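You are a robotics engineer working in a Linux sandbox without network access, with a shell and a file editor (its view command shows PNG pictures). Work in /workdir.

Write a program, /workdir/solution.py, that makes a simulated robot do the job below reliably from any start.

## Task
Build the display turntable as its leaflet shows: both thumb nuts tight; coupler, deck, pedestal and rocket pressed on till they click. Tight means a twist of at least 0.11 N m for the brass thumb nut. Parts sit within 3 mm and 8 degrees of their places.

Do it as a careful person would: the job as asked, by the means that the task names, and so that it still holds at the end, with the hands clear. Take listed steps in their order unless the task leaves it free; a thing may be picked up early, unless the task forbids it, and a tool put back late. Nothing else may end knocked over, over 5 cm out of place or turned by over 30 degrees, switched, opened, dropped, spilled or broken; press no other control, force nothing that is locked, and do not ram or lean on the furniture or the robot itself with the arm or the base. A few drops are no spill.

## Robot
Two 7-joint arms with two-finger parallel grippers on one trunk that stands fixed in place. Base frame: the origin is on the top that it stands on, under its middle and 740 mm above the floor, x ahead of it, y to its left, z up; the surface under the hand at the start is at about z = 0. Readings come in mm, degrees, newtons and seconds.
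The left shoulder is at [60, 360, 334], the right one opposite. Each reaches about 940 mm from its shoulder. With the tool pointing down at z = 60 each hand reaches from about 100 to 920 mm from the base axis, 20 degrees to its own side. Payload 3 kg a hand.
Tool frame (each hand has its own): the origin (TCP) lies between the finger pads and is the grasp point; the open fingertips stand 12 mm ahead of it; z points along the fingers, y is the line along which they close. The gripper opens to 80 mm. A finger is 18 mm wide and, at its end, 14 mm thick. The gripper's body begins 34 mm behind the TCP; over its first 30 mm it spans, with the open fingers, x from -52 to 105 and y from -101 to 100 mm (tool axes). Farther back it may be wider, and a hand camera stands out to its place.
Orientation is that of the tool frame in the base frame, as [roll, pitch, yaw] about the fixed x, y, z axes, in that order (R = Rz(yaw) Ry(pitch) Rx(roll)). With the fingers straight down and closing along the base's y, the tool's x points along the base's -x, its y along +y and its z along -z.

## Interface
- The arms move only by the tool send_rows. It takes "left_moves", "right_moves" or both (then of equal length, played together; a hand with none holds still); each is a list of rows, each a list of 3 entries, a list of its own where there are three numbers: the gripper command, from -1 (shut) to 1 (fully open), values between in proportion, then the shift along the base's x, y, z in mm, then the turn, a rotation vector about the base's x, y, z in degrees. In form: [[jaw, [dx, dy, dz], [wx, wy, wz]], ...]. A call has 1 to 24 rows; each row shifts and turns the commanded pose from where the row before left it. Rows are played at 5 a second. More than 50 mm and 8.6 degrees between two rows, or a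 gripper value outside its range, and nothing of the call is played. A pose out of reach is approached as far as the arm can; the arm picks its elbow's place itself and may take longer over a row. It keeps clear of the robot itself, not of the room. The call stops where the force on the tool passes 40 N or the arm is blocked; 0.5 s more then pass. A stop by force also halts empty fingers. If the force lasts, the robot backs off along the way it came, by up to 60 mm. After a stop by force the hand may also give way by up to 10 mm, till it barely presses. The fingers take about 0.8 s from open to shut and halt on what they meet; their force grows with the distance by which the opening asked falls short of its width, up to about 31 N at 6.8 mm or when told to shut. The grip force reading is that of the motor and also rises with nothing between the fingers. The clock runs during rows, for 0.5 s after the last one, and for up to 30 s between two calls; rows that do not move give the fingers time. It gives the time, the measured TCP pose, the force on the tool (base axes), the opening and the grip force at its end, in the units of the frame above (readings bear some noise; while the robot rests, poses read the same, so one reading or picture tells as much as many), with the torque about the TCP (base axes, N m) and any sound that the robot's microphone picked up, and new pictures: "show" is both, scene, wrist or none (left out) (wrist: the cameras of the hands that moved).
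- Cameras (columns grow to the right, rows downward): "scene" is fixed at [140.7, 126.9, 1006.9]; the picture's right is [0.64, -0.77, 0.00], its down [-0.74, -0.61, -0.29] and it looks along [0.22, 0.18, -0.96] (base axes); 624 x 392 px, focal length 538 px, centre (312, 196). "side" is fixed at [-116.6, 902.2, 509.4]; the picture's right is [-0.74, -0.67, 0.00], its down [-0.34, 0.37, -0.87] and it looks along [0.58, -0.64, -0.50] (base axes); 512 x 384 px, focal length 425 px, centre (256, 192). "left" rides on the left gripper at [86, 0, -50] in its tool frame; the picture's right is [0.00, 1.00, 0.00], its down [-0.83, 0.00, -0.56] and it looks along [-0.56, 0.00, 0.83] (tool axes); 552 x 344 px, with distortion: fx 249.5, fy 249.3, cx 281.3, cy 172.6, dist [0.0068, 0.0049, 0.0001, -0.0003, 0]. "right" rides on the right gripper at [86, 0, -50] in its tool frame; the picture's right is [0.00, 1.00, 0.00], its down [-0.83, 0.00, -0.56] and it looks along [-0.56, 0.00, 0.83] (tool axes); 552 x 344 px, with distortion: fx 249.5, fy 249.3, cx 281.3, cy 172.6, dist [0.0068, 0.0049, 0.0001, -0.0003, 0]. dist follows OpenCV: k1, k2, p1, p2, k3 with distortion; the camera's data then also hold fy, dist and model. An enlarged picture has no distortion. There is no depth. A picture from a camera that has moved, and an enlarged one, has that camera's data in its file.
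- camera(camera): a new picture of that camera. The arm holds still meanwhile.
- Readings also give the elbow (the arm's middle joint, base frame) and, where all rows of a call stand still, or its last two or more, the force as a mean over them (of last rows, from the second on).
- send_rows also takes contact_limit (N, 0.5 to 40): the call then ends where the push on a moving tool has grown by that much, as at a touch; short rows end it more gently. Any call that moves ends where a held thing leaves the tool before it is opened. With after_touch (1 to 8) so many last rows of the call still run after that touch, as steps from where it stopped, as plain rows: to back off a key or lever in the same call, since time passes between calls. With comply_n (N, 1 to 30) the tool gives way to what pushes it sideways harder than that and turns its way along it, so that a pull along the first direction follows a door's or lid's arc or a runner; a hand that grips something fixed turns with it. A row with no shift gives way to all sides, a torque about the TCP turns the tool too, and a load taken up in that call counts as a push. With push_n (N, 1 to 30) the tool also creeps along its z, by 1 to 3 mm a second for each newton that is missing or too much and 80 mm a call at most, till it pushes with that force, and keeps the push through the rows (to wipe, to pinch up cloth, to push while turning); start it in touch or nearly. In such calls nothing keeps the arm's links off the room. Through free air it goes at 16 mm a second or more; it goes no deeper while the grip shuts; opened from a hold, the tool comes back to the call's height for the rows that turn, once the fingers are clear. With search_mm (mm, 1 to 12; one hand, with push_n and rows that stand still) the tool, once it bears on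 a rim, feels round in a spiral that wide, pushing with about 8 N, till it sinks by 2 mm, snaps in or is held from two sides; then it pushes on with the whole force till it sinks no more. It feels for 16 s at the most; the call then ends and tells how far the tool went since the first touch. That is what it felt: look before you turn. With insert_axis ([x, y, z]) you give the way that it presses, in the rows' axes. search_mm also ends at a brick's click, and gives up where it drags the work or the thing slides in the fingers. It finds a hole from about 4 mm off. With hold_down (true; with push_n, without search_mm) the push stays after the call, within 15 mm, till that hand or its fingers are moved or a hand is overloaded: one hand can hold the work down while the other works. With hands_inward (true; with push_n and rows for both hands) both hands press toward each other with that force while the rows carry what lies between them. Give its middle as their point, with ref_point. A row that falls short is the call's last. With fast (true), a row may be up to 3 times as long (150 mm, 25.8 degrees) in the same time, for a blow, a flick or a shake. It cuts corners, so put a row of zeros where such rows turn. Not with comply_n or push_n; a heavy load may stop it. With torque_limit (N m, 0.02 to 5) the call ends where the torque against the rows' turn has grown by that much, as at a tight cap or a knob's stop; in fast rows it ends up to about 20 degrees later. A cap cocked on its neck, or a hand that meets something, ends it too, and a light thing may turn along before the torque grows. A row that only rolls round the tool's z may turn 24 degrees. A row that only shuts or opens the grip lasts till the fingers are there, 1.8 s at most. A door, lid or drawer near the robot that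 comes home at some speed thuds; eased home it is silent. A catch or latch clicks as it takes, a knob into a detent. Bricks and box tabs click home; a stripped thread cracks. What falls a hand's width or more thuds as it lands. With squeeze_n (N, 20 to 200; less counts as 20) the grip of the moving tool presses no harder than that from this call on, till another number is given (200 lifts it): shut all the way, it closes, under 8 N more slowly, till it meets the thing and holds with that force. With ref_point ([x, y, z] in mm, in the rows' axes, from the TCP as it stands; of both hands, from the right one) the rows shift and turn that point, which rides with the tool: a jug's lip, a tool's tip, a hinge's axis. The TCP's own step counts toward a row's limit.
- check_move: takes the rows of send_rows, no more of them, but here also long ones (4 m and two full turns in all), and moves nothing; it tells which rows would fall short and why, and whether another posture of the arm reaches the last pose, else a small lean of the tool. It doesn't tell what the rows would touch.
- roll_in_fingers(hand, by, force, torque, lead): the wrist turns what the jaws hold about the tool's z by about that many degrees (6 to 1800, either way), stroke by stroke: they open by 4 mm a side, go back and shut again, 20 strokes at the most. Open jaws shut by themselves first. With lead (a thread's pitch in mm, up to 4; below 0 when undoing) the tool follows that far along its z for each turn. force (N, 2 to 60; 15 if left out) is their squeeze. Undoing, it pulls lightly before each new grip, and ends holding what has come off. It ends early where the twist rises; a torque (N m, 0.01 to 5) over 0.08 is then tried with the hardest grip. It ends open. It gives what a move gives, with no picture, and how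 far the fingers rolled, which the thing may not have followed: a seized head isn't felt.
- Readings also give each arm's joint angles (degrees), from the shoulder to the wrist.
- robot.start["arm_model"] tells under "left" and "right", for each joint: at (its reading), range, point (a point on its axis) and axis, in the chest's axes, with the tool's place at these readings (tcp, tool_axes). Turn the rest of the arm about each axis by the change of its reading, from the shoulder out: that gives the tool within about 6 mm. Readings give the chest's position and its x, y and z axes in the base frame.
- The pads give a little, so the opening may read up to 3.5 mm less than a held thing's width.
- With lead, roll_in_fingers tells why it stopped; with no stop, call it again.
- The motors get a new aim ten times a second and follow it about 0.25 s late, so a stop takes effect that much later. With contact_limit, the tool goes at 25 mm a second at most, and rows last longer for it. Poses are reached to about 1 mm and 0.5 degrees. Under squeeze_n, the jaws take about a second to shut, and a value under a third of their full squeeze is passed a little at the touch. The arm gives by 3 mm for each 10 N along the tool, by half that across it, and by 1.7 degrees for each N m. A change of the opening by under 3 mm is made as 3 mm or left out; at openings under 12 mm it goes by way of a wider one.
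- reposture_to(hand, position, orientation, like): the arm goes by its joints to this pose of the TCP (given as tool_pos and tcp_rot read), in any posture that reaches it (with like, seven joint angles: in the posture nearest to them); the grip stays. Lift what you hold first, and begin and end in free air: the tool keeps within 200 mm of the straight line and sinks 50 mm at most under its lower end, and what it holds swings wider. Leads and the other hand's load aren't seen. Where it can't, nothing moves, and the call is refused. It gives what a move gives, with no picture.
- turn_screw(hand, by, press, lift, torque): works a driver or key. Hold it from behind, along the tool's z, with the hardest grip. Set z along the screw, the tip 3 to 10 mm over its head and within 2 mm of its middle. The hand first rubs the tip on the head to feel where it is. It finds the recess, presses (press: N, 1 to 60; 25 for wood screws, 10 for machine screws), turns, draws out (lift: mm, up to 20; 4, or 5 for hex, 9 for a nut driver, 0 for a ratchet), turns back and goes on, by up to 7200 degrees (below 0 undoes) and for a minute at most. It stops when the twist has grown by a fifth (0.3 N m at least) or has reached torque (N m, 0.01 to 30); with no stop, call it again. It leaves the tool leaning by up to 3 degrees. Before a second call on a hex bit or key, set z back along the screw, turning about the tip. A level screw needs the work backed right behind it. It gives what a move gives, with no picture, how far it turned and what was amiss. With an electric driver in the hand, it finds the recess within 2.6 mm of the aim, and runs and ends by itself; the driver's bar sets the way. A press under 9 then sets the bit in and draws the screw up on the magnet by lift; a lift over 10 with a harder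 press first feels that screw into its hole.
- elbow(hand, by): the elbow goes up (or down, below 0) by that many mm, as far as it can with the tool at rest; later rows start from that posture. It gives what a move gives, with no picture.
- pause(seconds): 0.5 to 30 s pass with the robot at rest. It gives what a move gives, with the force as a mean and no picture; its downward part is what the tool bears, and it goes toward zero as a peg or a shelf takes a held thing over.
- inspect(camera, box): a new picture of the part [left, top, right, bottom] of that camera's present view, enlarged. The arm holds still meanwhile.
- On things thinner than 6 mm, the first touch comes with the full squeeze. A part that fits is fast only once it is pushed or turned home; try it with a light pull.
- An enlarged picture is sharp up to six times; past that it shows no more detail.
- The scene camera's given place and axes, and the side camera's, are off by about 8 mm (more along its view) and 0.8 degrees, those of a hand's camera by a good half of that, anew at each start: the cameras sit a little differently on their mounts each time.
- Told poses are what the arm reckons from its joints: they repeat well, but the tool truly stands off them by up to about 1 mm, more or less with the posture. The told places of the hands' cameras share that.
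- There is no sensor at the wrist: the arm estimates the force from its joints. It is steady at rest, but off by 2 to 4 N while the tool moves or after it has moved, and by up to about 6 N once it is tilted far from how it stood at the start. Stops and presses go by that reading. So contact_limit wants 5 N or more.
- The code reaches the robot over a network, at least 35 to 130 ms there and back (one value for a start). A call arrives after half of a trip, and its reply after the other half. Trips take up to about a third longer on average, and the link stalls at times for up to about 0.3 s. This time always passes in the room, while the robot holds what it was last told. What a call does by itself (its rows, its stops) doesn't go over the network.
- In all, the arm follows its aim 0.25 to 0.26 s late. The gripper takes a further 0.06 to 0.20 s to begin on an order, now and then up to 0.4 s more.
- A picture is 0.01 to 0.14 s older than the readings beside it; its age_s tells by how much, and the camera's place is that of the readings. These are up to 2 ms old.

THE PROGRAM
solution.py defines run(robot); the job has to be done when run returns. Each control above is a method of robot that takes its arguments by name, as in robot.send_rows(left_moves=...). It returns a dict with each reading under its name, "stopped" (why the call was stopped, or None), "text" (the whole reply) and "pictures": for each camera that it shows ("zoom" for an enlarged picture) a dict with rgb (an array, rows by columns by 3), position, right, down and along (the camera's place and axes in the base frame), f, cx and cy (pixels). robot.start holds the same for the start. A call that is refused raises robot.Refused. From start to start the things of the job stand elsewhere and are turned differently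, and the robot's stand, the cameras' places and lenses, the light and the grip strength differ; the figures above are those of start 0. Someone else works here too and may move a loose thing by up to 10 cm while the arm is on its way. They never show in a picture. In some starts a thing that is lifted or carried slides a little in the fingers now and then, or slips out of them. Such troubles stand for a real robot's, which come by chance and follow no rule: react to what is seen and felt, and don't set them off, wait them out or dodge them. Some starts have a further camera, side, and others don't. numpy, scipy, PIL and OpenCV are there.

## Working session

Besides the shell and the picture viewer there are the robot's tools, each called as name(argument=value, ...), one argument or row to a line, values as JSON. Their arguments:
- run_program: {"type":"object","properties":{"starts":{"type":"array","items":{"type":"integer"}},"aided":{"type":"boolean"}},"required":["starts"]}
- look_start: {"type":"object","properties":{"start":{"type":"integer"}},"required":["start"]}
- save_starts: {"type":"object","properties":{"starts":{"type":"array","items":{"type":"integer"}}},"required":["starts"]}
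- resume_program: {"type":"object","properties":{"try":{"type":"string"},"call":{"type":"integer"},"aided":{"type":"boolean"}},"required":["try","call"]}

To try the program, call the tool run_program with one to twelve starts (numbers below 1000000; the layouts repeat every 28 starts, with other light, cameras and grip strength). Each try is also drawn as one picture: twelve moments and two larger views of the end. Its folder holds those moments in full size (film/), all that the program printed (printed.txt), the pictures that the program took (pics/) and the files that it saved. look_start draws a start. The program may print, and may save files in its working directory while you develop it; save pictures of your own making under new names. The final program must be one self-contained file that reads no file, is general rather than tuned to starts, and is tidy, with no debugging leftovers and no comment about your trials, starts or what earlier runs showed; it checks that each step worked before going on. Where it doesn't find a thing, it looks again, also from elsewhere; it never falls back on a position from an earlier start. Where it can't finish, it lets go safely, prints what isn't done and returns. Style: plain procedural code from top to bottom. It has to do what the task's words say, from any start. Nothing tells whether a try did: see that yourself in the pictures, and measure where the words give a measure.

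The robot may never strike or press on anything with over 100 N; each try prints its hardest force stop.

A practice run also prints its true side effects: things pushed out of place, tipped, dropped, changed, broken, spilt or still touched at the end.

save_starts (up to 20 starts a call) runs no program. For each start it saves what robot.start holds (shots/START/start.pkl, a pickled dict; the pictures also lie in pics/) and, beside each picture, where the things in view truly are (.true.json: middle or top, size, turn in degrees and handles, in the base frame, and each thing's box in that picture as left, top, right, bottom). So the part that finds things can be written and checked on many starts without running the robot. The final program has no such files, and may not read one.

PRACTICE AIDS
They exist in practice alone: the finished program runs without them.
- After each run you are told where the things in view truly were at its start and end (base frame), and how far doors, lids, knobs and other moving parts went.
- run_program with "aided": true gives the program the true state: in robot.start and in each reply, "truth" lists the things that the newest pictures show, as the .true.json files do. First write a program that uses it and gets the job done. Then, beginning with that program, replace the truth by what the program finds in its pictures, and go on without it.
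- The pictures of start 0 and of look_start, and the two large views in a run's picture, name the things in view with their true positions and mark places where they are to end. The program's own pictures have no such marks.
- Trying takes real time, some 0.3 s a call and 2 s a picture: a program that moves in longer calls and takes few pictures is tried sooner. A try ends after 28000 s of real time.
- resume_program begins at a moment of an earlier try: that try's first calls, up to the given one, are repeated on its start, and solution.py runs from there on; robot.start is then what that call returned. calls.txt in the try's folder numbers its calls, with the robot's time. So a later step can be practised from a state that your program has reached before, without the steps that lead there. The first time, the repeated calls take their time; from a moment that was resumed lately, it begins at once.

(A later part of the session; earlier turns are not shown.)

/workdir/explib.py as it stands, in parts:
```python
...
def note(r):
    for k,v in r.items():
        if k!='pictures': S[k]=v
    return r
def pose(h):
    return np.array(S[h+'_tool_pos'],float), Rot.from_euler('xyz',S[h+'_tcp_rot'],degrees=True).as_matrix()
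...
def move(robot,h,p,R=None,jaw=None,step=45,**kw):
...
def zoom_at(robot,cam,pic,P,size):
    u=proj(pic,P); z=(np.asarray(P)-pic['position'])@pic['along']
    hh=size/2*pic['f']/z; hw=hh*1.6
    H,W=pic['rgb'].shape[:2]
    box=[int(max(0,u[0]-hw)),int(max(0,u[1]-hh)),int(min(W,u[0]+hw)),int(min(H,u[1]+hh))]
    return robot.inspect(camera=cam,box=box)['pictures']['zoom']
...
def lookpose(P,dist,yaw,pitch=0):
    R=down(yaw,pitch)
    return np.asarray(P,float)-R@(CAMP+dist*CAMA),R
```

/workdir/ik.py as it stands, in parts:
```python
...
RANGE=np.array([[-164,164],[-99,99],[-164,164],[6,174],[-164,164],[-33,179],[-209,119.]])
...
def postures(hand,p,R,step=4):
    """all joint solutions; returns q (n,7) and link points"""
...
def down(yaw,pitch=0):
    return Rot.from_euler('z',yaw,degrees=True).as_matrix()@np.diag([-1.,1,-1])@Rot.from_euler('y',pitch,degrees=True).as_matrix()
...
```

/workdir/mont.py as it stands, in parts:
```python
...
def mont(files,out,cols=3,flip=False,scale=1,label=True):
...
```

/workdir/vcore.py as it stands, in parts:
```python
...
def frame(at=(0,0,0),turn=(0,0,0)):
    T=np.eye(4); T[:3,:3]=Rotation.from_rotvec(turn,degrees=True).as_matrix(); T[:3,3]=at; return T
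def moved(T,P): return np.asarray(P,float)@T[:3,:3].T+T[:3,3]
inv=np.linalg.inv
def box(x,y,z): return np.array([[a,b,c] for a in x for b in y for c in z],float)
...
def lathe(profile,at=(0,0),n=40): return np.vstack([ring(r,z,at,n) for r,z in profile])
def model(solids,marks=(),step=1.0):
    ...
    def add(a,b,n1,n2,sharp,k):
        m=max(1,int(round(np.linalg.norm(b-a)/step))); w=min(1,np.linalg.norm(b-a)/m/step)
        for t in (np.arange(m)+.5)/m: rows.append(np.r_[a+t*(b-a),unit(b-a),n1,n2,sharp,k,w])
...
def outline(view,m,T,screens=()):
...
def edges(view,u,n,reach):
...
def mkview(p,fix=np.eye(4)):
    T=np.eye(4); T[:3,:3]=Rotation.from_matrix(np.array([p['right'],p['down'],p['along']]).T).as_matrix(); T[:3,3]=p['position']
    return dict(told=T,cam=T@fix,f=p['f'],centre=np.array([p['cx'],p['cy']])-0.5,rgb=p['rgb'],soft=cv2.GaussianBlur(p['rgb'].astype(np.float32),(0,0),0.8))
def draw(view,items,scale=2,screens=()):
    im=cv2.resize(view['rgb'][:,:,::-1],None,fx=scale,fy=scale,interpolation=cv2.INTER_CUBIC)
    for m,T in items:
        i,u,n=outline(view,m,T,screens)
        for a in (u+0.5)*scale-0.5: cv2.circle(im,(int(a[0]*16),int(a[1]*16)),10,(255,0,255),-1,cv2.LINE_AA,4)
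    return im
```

View /workdir/v/a.png

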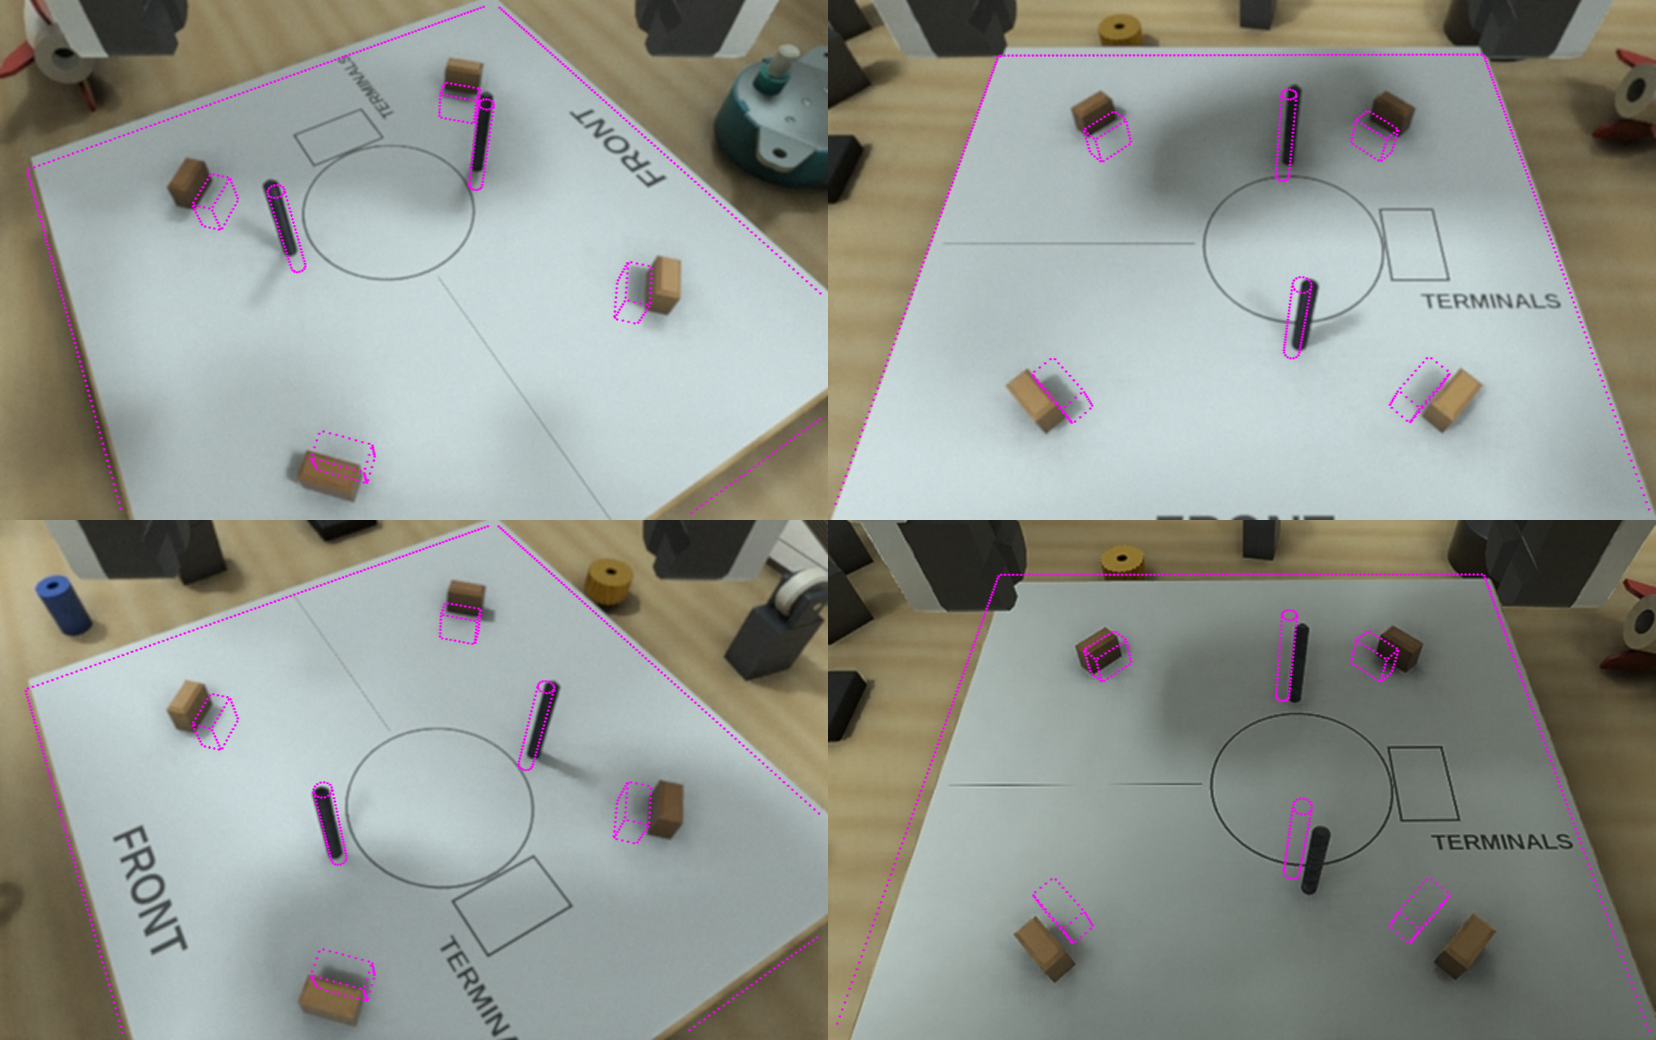

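View /workdir/v/b.png

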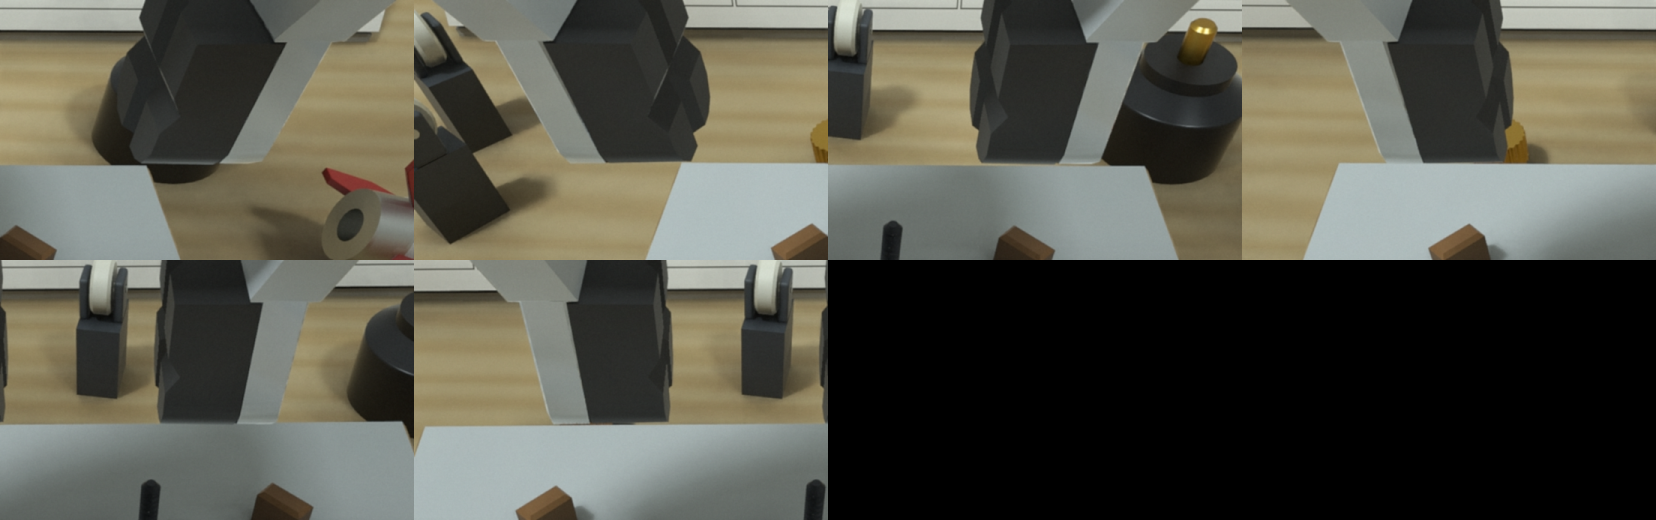

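```bash
cd /workdir; cat > shapefit.py <<'E'
from vcore import *
from scipy.spatial import cKDTree
def shapefit(build,dims,free,obs,poses,dof,fixes,reaches,fixfree=True,verbose=True,viewfree=0):
    """obs: list of (view, pose index, fix index, screens). poses: list of T. dof: list of index lists into twist (base axes about model origin)."""
    dims=dict(dims); poses=list(poses); fixes=list(fixes); J_=[np.eye(4)]*len(obs)
    for reach in reaches:
        m=build(**dims); D=[]
        for k in free:
            m2=build(**{**dims,k:dims[k]+0.02}); j=cKDTree(np.c_[m2['at'],abs(m2['way']),m2['solid']]).query(np.c_[m['at'],abs(m['way']),m['solid']])[1]
            dd=(m2['at'][j]-m['at'])/0.02; dd-=m['way']*(dd*m['way']).sum(1,keepdims=True); D.append(np.clip(dd,-3,3))
        npose=np.cumsum([0]+[len(x) for x in dof]); nf=len(free); N=nf+npose[-1]+6*len(fixes); N0=N; N+=6*len(obs)*bool(viewfree)
        A=[];b=[];w=[];own=[]
        for o,(v,pi,fi,scr) in enumerate(obs):
            v['cam']=v['told']@fixes[fi]@J_[o]; T=poses[pi]
            i,u,n=outline(v,m,T,scr(v) if scr else ())
            if len(i)==0: continue
            off,q=edges(v,u,n,reach); P=moved(T,m['at'][i]); c=moved(inv(v['cam']),P)
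            gc=np.c_[n,-(n*c[:,:2]).sum(1)/c[:,2]]*v['f']/c[:,2:]; g=gc@v['cam'][:3,:3].T
            J=np.zeros((len(i),N))
            for k in range(nf): J[:,k]=(g*(D[k][i]@T[:3,:3].T)).sum(1)
            J[:,nf+npose[pi]:nf+npose[pi+1]]=np.c_[g,np.radians(np.cross(P-T[:3,3],g))][:,dof[pi]]
            k=nf+npose[-1]+6*fi; J[:,k:k+6]=-np.c_[gc,np.radians(np.cross(c,gc))]
            if viewfree: J[:,N0+6*o:N0+6*o+6]=J[:,k:k+6]
            A.append(J); b.append(off); w.append(q*m['weight'][i]); own.append(np.full(len(i),o))
        A=np.vstack(A); b=np.concatenate(b); w=np.concatenate(w); x=np.zeros(N); own=np.concatenate(own)
        reg=np.r_[np.full(nf,0.3),np.full(npose[-1],0.01),np.full(6*len(fixes),0.01 if fixfree else 1e8),np.tile([1,1,1,20,20,20],len(obs))*viewfree if viewfree else []]
        for sc in (1,0.6,0.4,0.3,0.3):
            r=b-A@x; ww=w/(1+(r/max(0.5,reach*sc*0.7))**2)**2
            x=np.linalg.solve(A.T@(A*ww[:,None])+np.diag(reg),A.T@(ww*b))
        for k in range(nf): dims[free[k]]+=x[k]
        for pi in range(len(poses)):
            t=np.zeros(6); t[dof[pi]]=x[nf+npose[pi]:nf+npose[pi+1]]; T=poses[pi].copy(); T[:3,:3]=frame(turn=t[3:])[:3,:3]@T[:3,:3]; T[:3,3]+=t[:3]; poses[pi]=T
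        for fi in range(len(fixes)):
            k=nf+npose[-1]+6*fi; fixes[fi]=fixes[fi]@frame(x[k:k+3],x[k+3:k+6])
        if viewfree:
            for o in range(len(obs)): J_[o]=J_[o]@frame(x[N0+6*o:N0+6*o+3],x[N0+6*o+3:N0+6*o+6])
    r=b-A@x
    for o,(v,pi,fi,scr) in enumerate(obs): v['cam']=v['told']@fixes[fi]@J_[o]
    if verbose: print('med|r|',np.median(abs(r[w>0.2])).round(3),'in1px',np.average(abs(r)<1,weights=w).round(2),{k:round(float(dims[k]),2) for k in free})
    return dims,poses,fixes
def vec(T): return np.r_[T[:3,3],Rotation.from_matrix(T[:3,:3]).as_rotvec(degrees=True)]
np.set_printoptions(precision=2,suppress=True,linewidth=200)
E
cat > t1.py <<'E'
from shapefit import *; import pickle; from mont import mont
def plinth(top,half,sx,sy,sr,st,pr,pl,pw,ph,ch,sc):
    S=[box((-half,half),(-half,half),(top-0.3,top))]
    S+=[lathe([(sr,top),(sr,st-sc),(sr-sc,st)],(sx,y),16) for y in (-sy,sy)]
    S+=[moved(frame(turn=(0,0,a)),np.r_[box((pr-pw,pr+pw),(-pl,pl),(top,top+ph-ch)),box((pr-pw+ch,pr+pw-ch),(-pl+ch,pl-ch),(top+ph,))]) for a in (45,135,225,315)]
    return model(S,step=1.5)
D=dict(top=25,half=89.3,sx=14.5,sy=30,sr=2,st=56.5,pr=66,pl=6,pw=3,ph=10,ch=0.8,sc=0.7)
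obs=[];poses=[]
for k,(s,c) in enumerate(((5,(290,120,0)),(10,(340,170,0)),(26,(290,120,0)))):
    L=pickle.load(open(f'runs/009_start{s}/L.pkl','rb'))
    for h,hand in enumerate(('left','right')):
        poses.append(frame(c,(0,0,-90)))
        obs+=[(mkview(p),2*k+h,2*k+h,None) for p in L if p['name']=='plinth' and p['hand']==hand]
fixes=[np.eye(4)]*6
D,poses,fixes=shapefit(plinth,D,[],obs,poses,[[0,1,5]]*6,fixes,[24,16,12,8,8])
D,poses,fixes=shapefit(plinth,D,[k for k in D if k not in('top',)],obs,poses,[[0,1,5]]*6,fixes,[8,6,6,4,4,3,3,2,2])
for p,f in zip(poses,fixes): print(vec(p),vec(f))
m=plinth(**D)
for o in obs[:20]:
    d,p,f=shapefit(plinth,D,[],[(o[0],0,0,None)],[poses[o[1]]],[[0,1,2,5]],[fixes[o[2]]],[3,2],False,False); print(vec(p[0])-vec(poses[o[1]]))
mont([draw(obs[i][0],[(m,poses[obs[i][1]])],1.5) for i in (1,15)],'v/a.png',2,True)
pickle.dump(fixes,open('fix009.pkl','wb'))
E
time python3 t1.py
```

```text
med|r| 0.691 in1px 0.59 {}
med|r| 0.219 in1px 0.96 {'half': 88.76, 'sx': 14.01, 'sy': 31.53, 'sr': 1.89, 'st': 55.05, 'pr': 68.1, 'pl': 5.99, 'pw': 3.02, 'ph': 8.73, 'ch': -0.01, 'sc': 2.2}
[289.84 119.3    0.     0.     0.   -89.81] [-0.1  -2.92 -0.04  0.02  0.01 -0.2 ]
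[290.11 120.36   0.    -0.    -0.   -90.17] [ 3.64  2.95  1.83  0.   -0.18  0.52]
[339.72 169.43   0.     0.     0.   -89.96] [-1.7  -1.77  2.18  0.3   0.16  0.07]
[340.2  170.32   0.    -0.    -0.   -90.03] [-1.47 -2.01  6.69 -0.13  0.02  0.23]
[291.27 119.01   0.     0.     0.   -89.92] [ 7.04 -0.31  8.13  0.14 -0.14  0.57]
[290.4  120.48   0.    -0.    -0.   -90.05] [-1.51 -3.26 -0.52 -0.07 -0.02  0.02]
[0.02 0.02 0.03 0.   0.   0.  ]
[-0.04 -0.1  -0.16  0.    0.   -0.01]
[ 0.03  0.18 -0.12  0.    0.    0.01]
[ 0.1  -0.08 -0.05  0.    0.    0.03]
[-0.06  0.   -0.14  0.    0.    0.  ]
[-0.02 -0.11 -0.04  0.    0.   -0.02]
[-0.   -0.02  0.14  0.    0.   -0.05]
[ 0.01 -0.02  0.17  0.    0.   -0.03]
[0.2  0.03 0.23 0.   0.   0.02]
[-0.04 -0.06  0.22  0.    0.    0.02]
[0.02 0.17 0.22 0.   0.   0.  ]
[0.   0.14 0.08 0.   0.   0.02]
[ 0.16 -0.11 -0.27  0.    0.    0.  ]
[ 0.07 -0.18 -0.17  0.    0.    0.02]
[ 0.07  0.06 -0.23  0.    0.    0.01]
[ 0.02 -0.07  0.06  0.    0.    0.  ]
[-0.1  -0.05  0.09  0.    0.   -0.02]
[-0.05 -0.08  0.11  0.    0.   -0.01]
[0.01 0.28 0.16 0.   0.   0.03]
[ 0.02 -0.08 -0.01  0.    0.    0.03]
real	0m16.277s
user	0m17.165s
sys	0m0.551s
```

View /workdir/v/a.png

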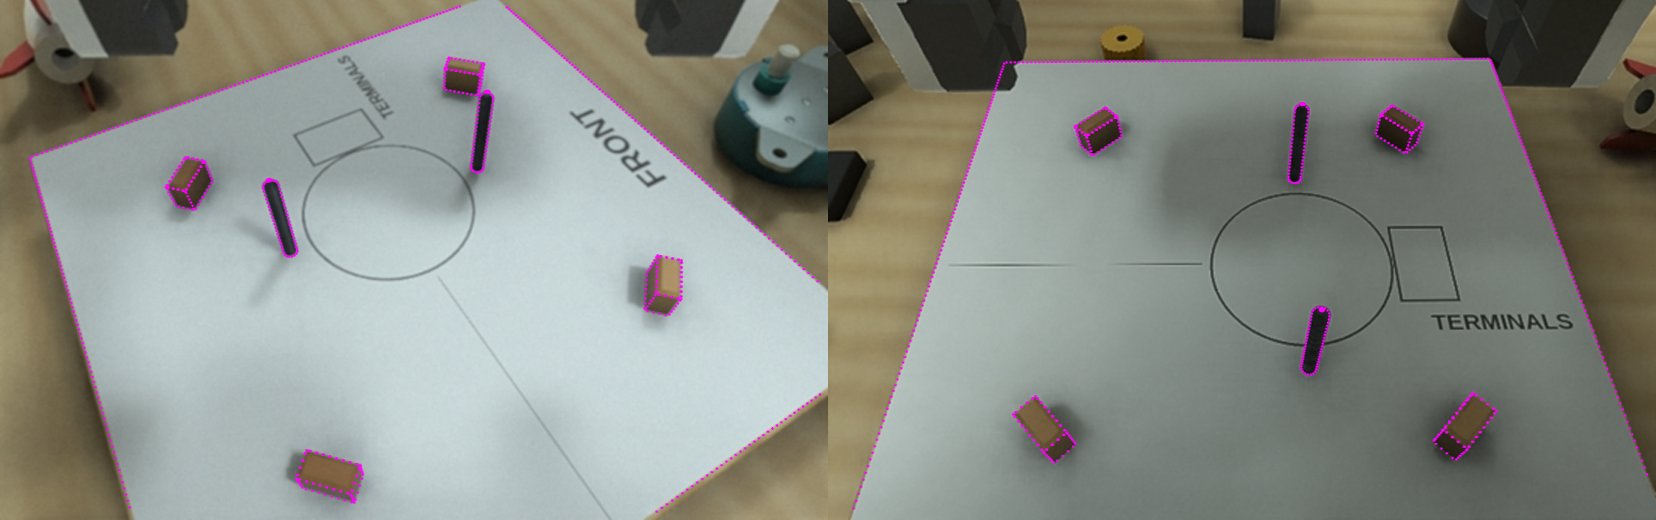

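```bash
cd /workdir; cat > t2.py <<'E'
from shapefit import *; import pickle; from mont import mont
fixes=pickle.load(open('fix009.pkl','rb'))
def toolT(p):
    h=p['hand']; T=np.eye(4); T[:3,:3]=Rotation.from_euler('xyz',p['read'][h+'_tcp_rot'],degrees=True).as_matrix(); T[:3,3]=p['read'][h+'_tool_pos']; return T
def finger(fx,yb,yo,z0,z1,yi):
    # marks on the camera-facing side of one finger, y measured from its pad
    n=np.array([1.,0,0])
    return model([],[(np.array([[fx,s*yi,z1],[fx,s*yb,z1],[fx,s*yb,z0],[fx,s*yi,z0]]),n) for s in (1,)],0.4)
def finger2(s,fx,yb,yo,z0,z1,yi):
    n=np.array([1.,0,0]); M=[]
    for a,b in (([fx,s*3,z1],[fx,s*yb,z1]),([fx,s*yb,z1-1],[fx,s*yb,z0+1]),([fx,s*yo,z1-2],[fx,s*yo,z0+2]),([fx,s*(yb+1),z0],[fx,s*(yo-1),z0])):
        M.append((np.array([a,b],float),n))
    return model([],M,0.4)
D=dict(fx=8.75,yb=8.6,yo=13.5,z0=-7,z1=10,yi=0)
ims=[]
for k,s in enumerate((5,10,26)):
    L=pickle.load(open(f'runs/009_start{s}/L.pkl','rb'))
    for h,hand in enumerate(('left','right')):
        P=[p for p in L if p['hand']==hand]
        Ms=np.array([vec(inv(toolT(p))@mkview(p)['told']) for p in P]); print(s,hand,Ms.mean(0),Ms.std(0))
        M0=frame(Ms.mean(0)[:3],Ms.mean(0)[3:]); M=frame((0,0,-1.5))@M0@fixes[2*k+h]
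        F=[p for p in P if p['name']=='finger']; print([p['read'][hand+'_opening'] for p in F])
        for j,p in enumerate(F):
            v=mkview(p); v['cam']=M; sg=-1 if j%2==0 else 1
            if j in (0,3): ims.append(draw(v,[(finger2(sg,**D),frame((0,sg*p['read'][hand+'_opening']/2,0)))],0.75))
mont(ims,'v/a.png',4,True)
E
time python3 t2.py
```

```text
5 left [ 86.31  -0.38 -49.99 -26.79 -26.79  87.12] [0.56 0.5  0.18 0.04 0.05 0.02]
[79.9, 79.9, 40.0, 40.0, 20.0, 20.0]
5 right [ 85.99   0.16 -50.35 -26.82 -26.78  87.15] [0.33 0.31 0.13 0.05 0.06 0.04]
[79.9, 79.9, 40.0, 40.0, 20.0, 20.0]
10 left [ 86.29  -0.35 -50.15 -26.81 -26.79  87.05] [0.37 0.44 0.1  0.03 0.04 0.02]
[80.0, 80.0, 40.0, 40.0, 19.9, 19.9]
10 right [ 85.97   0.01 -50.44 -26.81 -26.76  87.04] [0.26 0.23 0.1  0.04 0.03 0.02]
[80.0, 80.0, 40.0, 40.0, 19.9, 19.9]
26 left [ 85.92  -0.25 -50.07 -26.81 -26.85  87.08] [0.45 0.46 0.1  0.09 0.07 0.03]
[80.0, 80.0, 40.0, 40.0, 20.0, 20.0]
26 right [ 86.2    0.25 -50.32 -26.82 -26.88  87.07] [0.26 0.26 0.18 0.09 0.07 0.04]
[80.0, 80.0, 40.0, 40.0, 20.0, 20.0]
real	0m0.913s
user	0m0.833s
sys	0m0.139s
```

View /workdir/v/a.png

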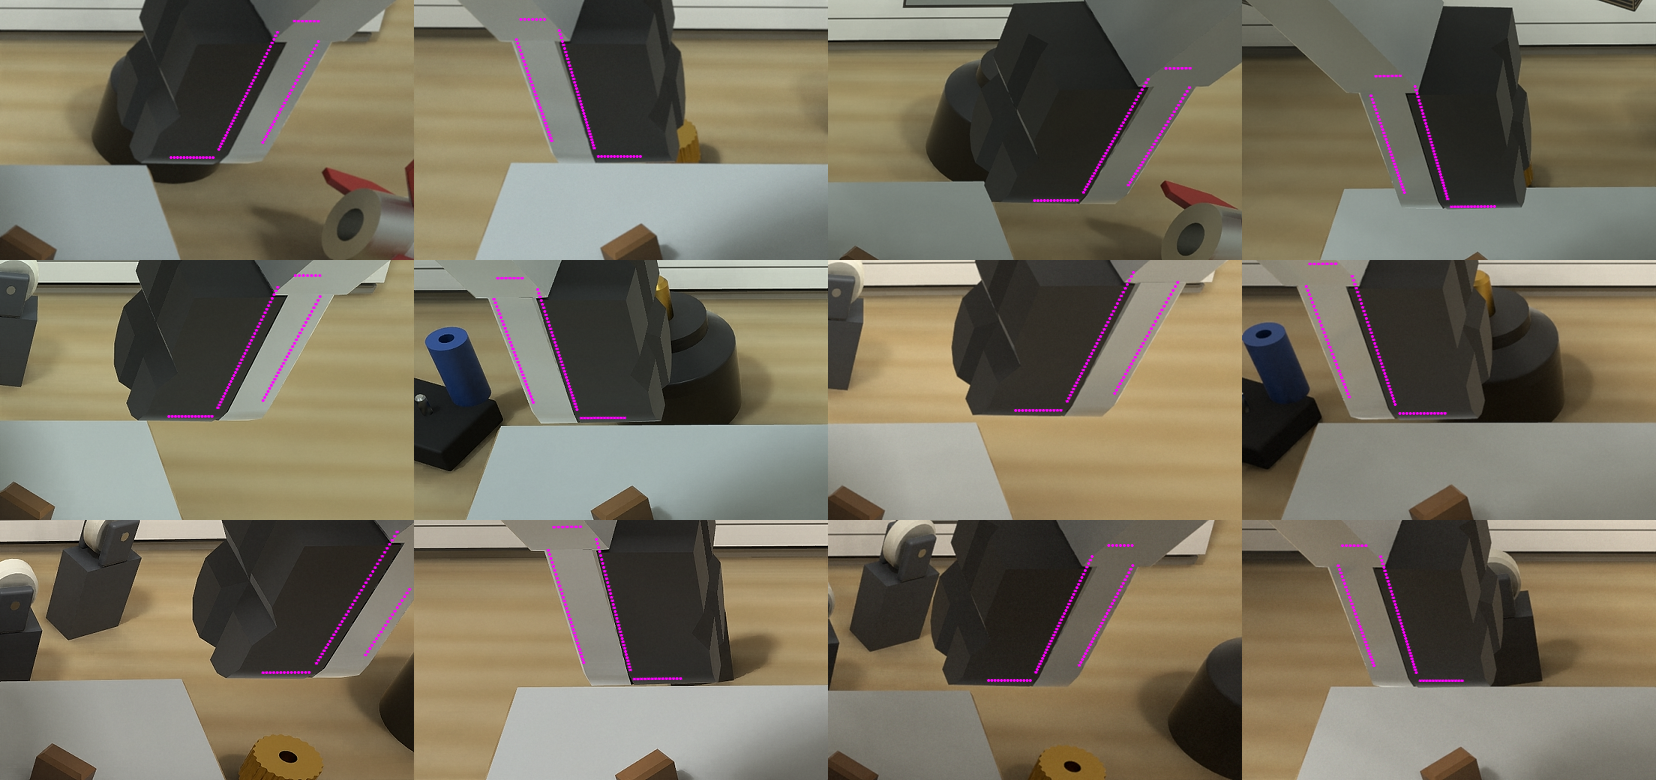

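```bash
cd /workdir; cat > t3.py <<'E'
from shapefit import *; import pickle
def toolT(p):
    h=p['hand']; T=np.eye(4); T[:3,:3]=Rotation.from_euler('xyz',p['read'][h+'_tcp_rot'],degrees=True).as_matrix(); T[:3,3]=p['read'][h+'_tool_pos']; return T
M0=frame((86.2,0,-50.2),(-26.8,-26.8,87.09))
for s in (5,26):
    L=pickle.load(open(f'runs/009_start{s}/L.pkl','rb'))
    for p in L:
        if p['hand']=='right' and s==26: continue
        U=mkview(p)['told']@inv(M0); T=toolT(p)
        print(s,p['hand'][0],T[:3,3],U[:3,3],U[:3,3]-T[:3,3],Rotation.from_matrix(U[:3,:3]@T[:3,:3].T).as_rotvec(degrees=True))
E
python3 t3.py
```

```text
5 l [316.9 166.6 179.5] [316.49 165.77 179.23] [-0.41 -0.83 -0.27] [ 0.04 -0.01 -0.01]
5 l [294.2 127.4 112.6] [294.   126.47 112.35] [-0.2  -0.93 -0.25] [ 0.04  0.01 -0.06]
5 l [263.7 167.  179.3] [263.47 166.33 179.1 ] [-0.23 -0.67 -0.2 ] [ 0.03  0.01 -0.05]
5 l [285.3 127.5 113.1] [285.08 126.77 113.  ] [-0.22 -0.73 -0.1 ] [ 0.02  0.04 -0.  ]
5 l [236.5 120.3 178.8] [236.11 119.4  178.71] [-0.39 -0.9  -0.09] [ 0.05 -0.01  0.01]
5 l [280.8 120.2 113.1] [280.71 119.41 113.01] [-0.09 -0.79 -0.09] [ 0.06 -0.01  0.01]
5 l [263.   72.9 179.8] [263.08  71.97 179.43] [ 0.08 -0.93 -0.37] [ 0.05 -0.01 -0.03]
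5 l [285.7 111.7 113.3] [285.42 110.96 113.33] [-0.28 -0.74  0.03] [ 0.06 -0.06 -0.07]
5 l [315.8  74.4 177.2] [315.94  73.66 176.77] [ 0.14 -0.74 -0.43] [ 0.06  0.05 -0.05]
5 l [295.1 112.8 112.8] [294.87 111.97 113.13] [-0.23 -0.83  0.33] [ 0.04 -0.03 -0.06]
5 l [290.1 120.1 111.7] [289.73 119.31 111.28] [-0.37 -0.79 -0.42] [ 0.02  0.08 -0.01]
5 l [290.1 120.1 111.7] [289.73 119.31 111.28] [-0.37 -0.79 -0.42] [ 0.02  0.08 -0.01]
5 l [290.1 120.1 111.7] [289.73 119.31 111.28] [-0.37 -0.79 -0.42] [ 0.02  0.08 -0.01]
5 l [290.1 120.1 111.7] [289.73 119.31 111.28] [-0.37 -0.79 -0.42] [ 0.02  0.08 -0.01]
5 l [290.1 120.  111.6] [290.07 119.43 111.29] [-0.03 -0.57 -0.31] [0.02 0.04 0.01]
5 l [290.1 120.  111.6] [290.07 119.43 111.29] [-0.03 -0.57 -0.31] [0.01 0.04 0.01]
5 r [318.7 147.8 213.2] [318.89 148.03 213.27] [0.19 0.23 0.07] [ 0.08 -0.03 -0.09]
5 r [318.7 147.8 213.2] [318.89 148.03 213.27] [0.19 0.23 0.07] [ 0.09 -0.03 -0.09]
5 r [263.4 166.8 179.6] [263.7  167.1  179.57] [ 0.3   0.3  -0.03] [ 0.    0.03 -0.08]
5 r [285.  127.9 112.4] [285.23 127.95 112.64] [0.23 0.05 0.24] [ 0.05 -0.   -0.07]
5 r [235.9 119.7 179.3] [236.4  119.88 179.31] [0.5  0.18 0.01] [ 0.07  0.06 -0.08]
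5 r [281.1 119.9 113.3] [281.33 120.04 113.58] [0.23 0.14 0.28] [ 0.09 -0.02 -0.06]
5 r [262.8  73.7 179. ] [262.81  73.77 179.51] [0.01 0.07 0.51] [ 0.09  0.02 -0.02]
5 r [285.5 111.8 113. ] [285.96 111.74 113.2 ] [ 0.46 -0.06  0.2 ] [ 0.08  0.01 -0.02]
5 r [316.4  73.2 179.1] [316.6   73.58 179.18] [0.2  0.38 0.08] [ 0.1   0.   -0.01]
5 r [295.  112.5 113.2] [295.46 112.48 113.21] [ 0.46 -0.02  0.01] [0.11 0.02 0.  ]
5 r [290.  119.8 111.5] [290.81 120.27 111.68] [0.81 0.47 0.18] [ 0.05  0.01 -0.06]
5 r [290.  119.8 111.5] [290.81 120.27 111.68] [0.81 0.47 0.18] [ 0.05  0.01 -0.05]
5 r [290.3 119.7 112.4] [290.49 120.09 112.54] [0.19 0.39 0.14] [ 0.07  0.04 -0.06]
5 r [290.3 119.7 112.4] [290.49 120.09 112.54] [0.19 0.39 0.14] [ 0.07  0.04 -0.06]
5 r [289.8 121.  111.4] [290.25 120.96 111.53] [ 0.45 -0.04  0.13] [ 0.07  0.01 -0.06]
5 r [289.8 121.  111.4] [290.25 120.96 111.53] [ 0.45 -0.04  0.13] [ 0.07  0.01 -0.06]
26 l [317.3 166.6 179.3] [317.9  166.19 179.06] [ 0.6  -0.41 -0.24] [-0.1  -0.1   0.03]
26 l [293.7 127.8 113.6] [294.45 127.45 113.54] [ 0.75 -0.35 -0.06] [-0.12 -0.09 -0.03]
26 l [264.  166.8 178.8] [264.61 166.41 178.89] [ 0.61 -0.39  0.09] [-0.01 -0.1   0.  ]
26 l [285.7 128.3 113. ] [286.3  127.54 113.12] [ 0.6  -0.76  0.12] [-0.07 -0.11 -0.03]
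26 l [235.8 119.7 179.5] [236.62 118.87 179.54] [ 0.82 -0.83  0.04] [-0.09 -0.09  0.02]
26 l [281.4 120.  112.9] [281.91 119.66 113.14] [ 0.51 -0.34  0.24] [-0.01 -0.1   0.03]
26 l [262.4  73.6 179.2] [263.14  72.86 179.14] [ 0.74 -0.74 -0.06] [-0.05 -0.08  0.02]
26 l [285.2 112.4 113.3] [286.13 112.1  113.07] [ 0.93 -0.3  -0.23] [-0.08 -0.1  -0.02]
26 l [316.6  74.2 177. ] [317.45  73.69 176.57] [ 0.85 -0.51 -0.43] [-0.12 -0.1   0.03]
26 l [294.3 112.1 113.3] [294.79 111.72 113.12] [ 0.49 -0.38 -0.18] [-0.04 -0.11 -0.05]
26 l [290.4 119.6 111.7] [290.95 119.27 111.65] [ 0.55 -0.33 -0.05] [-0.08 -0.07 -0.01]
26 l [290.4 119.6 111.7] [290.95 119.27 111.65] [ 0.55 -0.33 -0.05] [-0.09 -0.07 -0.01]
26 l [290.4 119.7 111.7] [291.14 119.19 111.62] [ 0.74 -0.51 -0.08] [-0.03 -0.08 -0.  ]
26 l [290.4 119.7 111.7] [291.14 119.19 111.62] [ 0.74 -0.51 -0.08] [-0.03 -0.08 -0.  ]
26 l [289.5 120.1 112.3] [290.02 119.67 112.21] [ 0.52 -0.43 -0.09] [-0.07 -0.08 -0.03]
26 l [289.5 120.1 112.3] [290.02 119.67 112.21] [ 0.52 -0.43 -0.09] [-0.07 -0.08 -0.03]
```

```bash
cd /workdir
cat >> explib.py <<'E'
LOG=open('log.txt','w')
def log(*a): print(*a,file=LOG,flush=True)
np.set_printoptions(precision=2,suppress=True,linewidth=200)
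def rpy(R): return Rot.from_matrix(R).as_euler('xyz',degrees=True).tolist()
def goto(robot,h,p,R):
    p=np.asarray(p,float); q,L=postures(h,p,R,2)
    if len(q)==0: return None
    marg=np.minimum(q-RANGE[:,0],RANGE[:,1]-q).min(1)
    c=abs(q[:,2])+abs(q[:,4])+0.3*abs(q-S[h+'_joint angles']).sum(1)+30*np.maximum(0,6-marg)
    a=q[np.argmin(c)]
    try: return note(robot.reposture_to(hand=h,position=p.tolist(),orientation=rpy(R),like=a.tolist()))
    except robot.Refused as e: log('refused',p,a,e); return None
def rec(robot,h,L,name,P=None,size=None,box=None,**kw):
    p=robot.camera(camera=h)['pictures'][h] if P is not None else None
    z=zoom_at(robot,h,p,P,size) if P is not None else robot.inspect(camera=h,box=box)['pictures']['zoom']
    z=dict(z); z['read']=dict(S); z['read'].pop('text',0); z['read'].pop('truth',0); z['hand']=h; z['name']=name; z.update(kw); L.append(z)
E
(cat explib.py; sed '/^if __name__/,$d' ik.py) > solution.py; cat >> solution.py <<'E'
def run(robot):
    note(robot.start); L=[]
    T=robot.start['truth']
    move(robot,'right',[400,-400,350]); h='left'
    goto(robot,h,[400,250,200],down(0))
    for d in [[0,0,0]]*3+[[0.2,0,0]]*6+[[-0.2,0,0]]*6+[[0,0.5,0]]*4+[[0,-0.5,0]]*4+[[0,0,-20],[0,0,20],[10,0,0],[-10,0,0],[0,10,0],[0,-10,0]]:
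        r=note(robot.send_rows(left_moves=[[1,d,[0,0,0]]],show='wrist')); log(d,S['left_tool_pos'],r['pictures']['left']['position'],S['left_tcp_rot'],S['left_ft_force'])
    sz={'teal gear motor':85,'nylon spacer':35,'roller post':55,'brass thumb nut':30,'cross coupler':85,'round card deck':170,'round pedestal':65,'model rocket':100,'pin rack':110}
    done=set()
    for t in T:
        if t['name'] in sz and t['name'] not in done:
            done.add(t['name']); c=np.array(t['centre'])
            az=np.degrees(np.arctan2(c[1]-360,c[0]-60)); near=np.hypot(c[0]-60,c[1]-360)<300
            for yaw,pitch,dist in ([(az+180,-15,260),(az+150,-10,270),(az+215,-10,270),(az+180,-30,260)] if near else [(0,0,230),(-70,0,230),(70,0,230),(az+20,25,220),(-100,-20,260)]):
                q,R=lookpose(c,dist,yaw,pitch)
                if q[0]>450: continue
                if goto(robot,h,q,R) is None: continue
                note(robot.pause(seconds=0.5))
                rec(robot,h,L,t['name'].split()[-1],c,sz[t['name']],truth=t)
            move(robot,h,pose(h)[0]+[0,0,60])
    pickle.dump(L,open('L.pkl','wb'))
E
```

```text
(no output)
```

run_program(
  starts=[26],
  aided=true,
)

```text
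start 26: the program ran to its end; ended at 208 s after 195 calls; force stops 0; side effects: none; picture: runs/010_start26/film.png
truly, at the start (base frame, mm): square turntable plinth middle [290.0, 120.0, 28.0], turned -90.0 degrees; teal gear motor middle [204.0, 287.0, 18.0], turned -74.0 degrees; nylon spacer middle [426.0, 386.0, 10.0], turned 93.0 degrees; nylon spacer middle [385.0, 270.0, 10.0], turned -149.0 degrees; roller post middle [378.0, 379.0, 21.0], turned -93.0 degrees; roller post middle [422.0, 168.0, 21.0], turned -78.0 degrees; roller post middle [445.0, 37.0, 21.0], turned -68.0 degrees; roller post middle [411.0, 74.0, 21.0], turned -83.0 degrees; brass thumb nut middle [364.0, 1.0, 7.0], turned -84.0 degrees; brass thumb nut middle [426.0, 332.0, 7.0], turned -22.0 degrees; cross coupler middle [229.0, 405.0, 13.0], turned -153.0 degrees; round card deck middle [211.0, -76.0, 10.0], turned 93.0 degrees; round pedestal middle [391.0, -66.0, 21.0], turned 81.0 degrees; model rocket middle [419.0, -149.0, 15.0], turned -7.0 degrees; turntable leaflet middle [584.0, 120.0, 133.0], turned -90.0 degrees; pin rack middle [340.0, 325.0, 7.0], turned -90.0 degrees
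truly, at the end (base frame, mm): square turntable plinth middle [290.0, 120.0, 28.0], turned -90.0 degrees; teal gear motor middle [204.0, 287.0, 18.0], turned -74.0 degrees; nylon spacer middle [426.0, 386.0, 10.0], turned 93.0 degrees; nylon spacer middle [385.0, 270.0, 10.0], turned -149.0 degrees; roller post middle [378.0, 379.0, 21.0], turned -93.0 degrees; roller post middle [422.0, 168.0, 21.0], turned -78.0 degrees; roller post middle [445.0, 37.0, 21.0], turned -68.0 degrees; roller post middle [411.0, 74.0, 21.0], turned -83.0 degrees; brass thumb nut middle [364.0, 1.0, 7.0], turned -84.0 degrees; brass thumb nut middle [426.0, 332.0, 7.0], turned -22.0 degrees; cross coupler middle [229.0, 405.0, 13.0], turned -153.0 degrees; round card deck middle [211.0, -76.0, 10.0], turned 93.0 degrees; round pedestal middle [391.0, -66.0, 21.0], turned 81.0 degrees; model rocket middle [419.0, -149.0, 15.0], turned -7.0 degrees; pin rack middle [340.0, 325.0, 7.0], turned -90.0 degrees; turntable leaflet middle [584.0, 120.0, 133.0], turned -90.0 degrees
```

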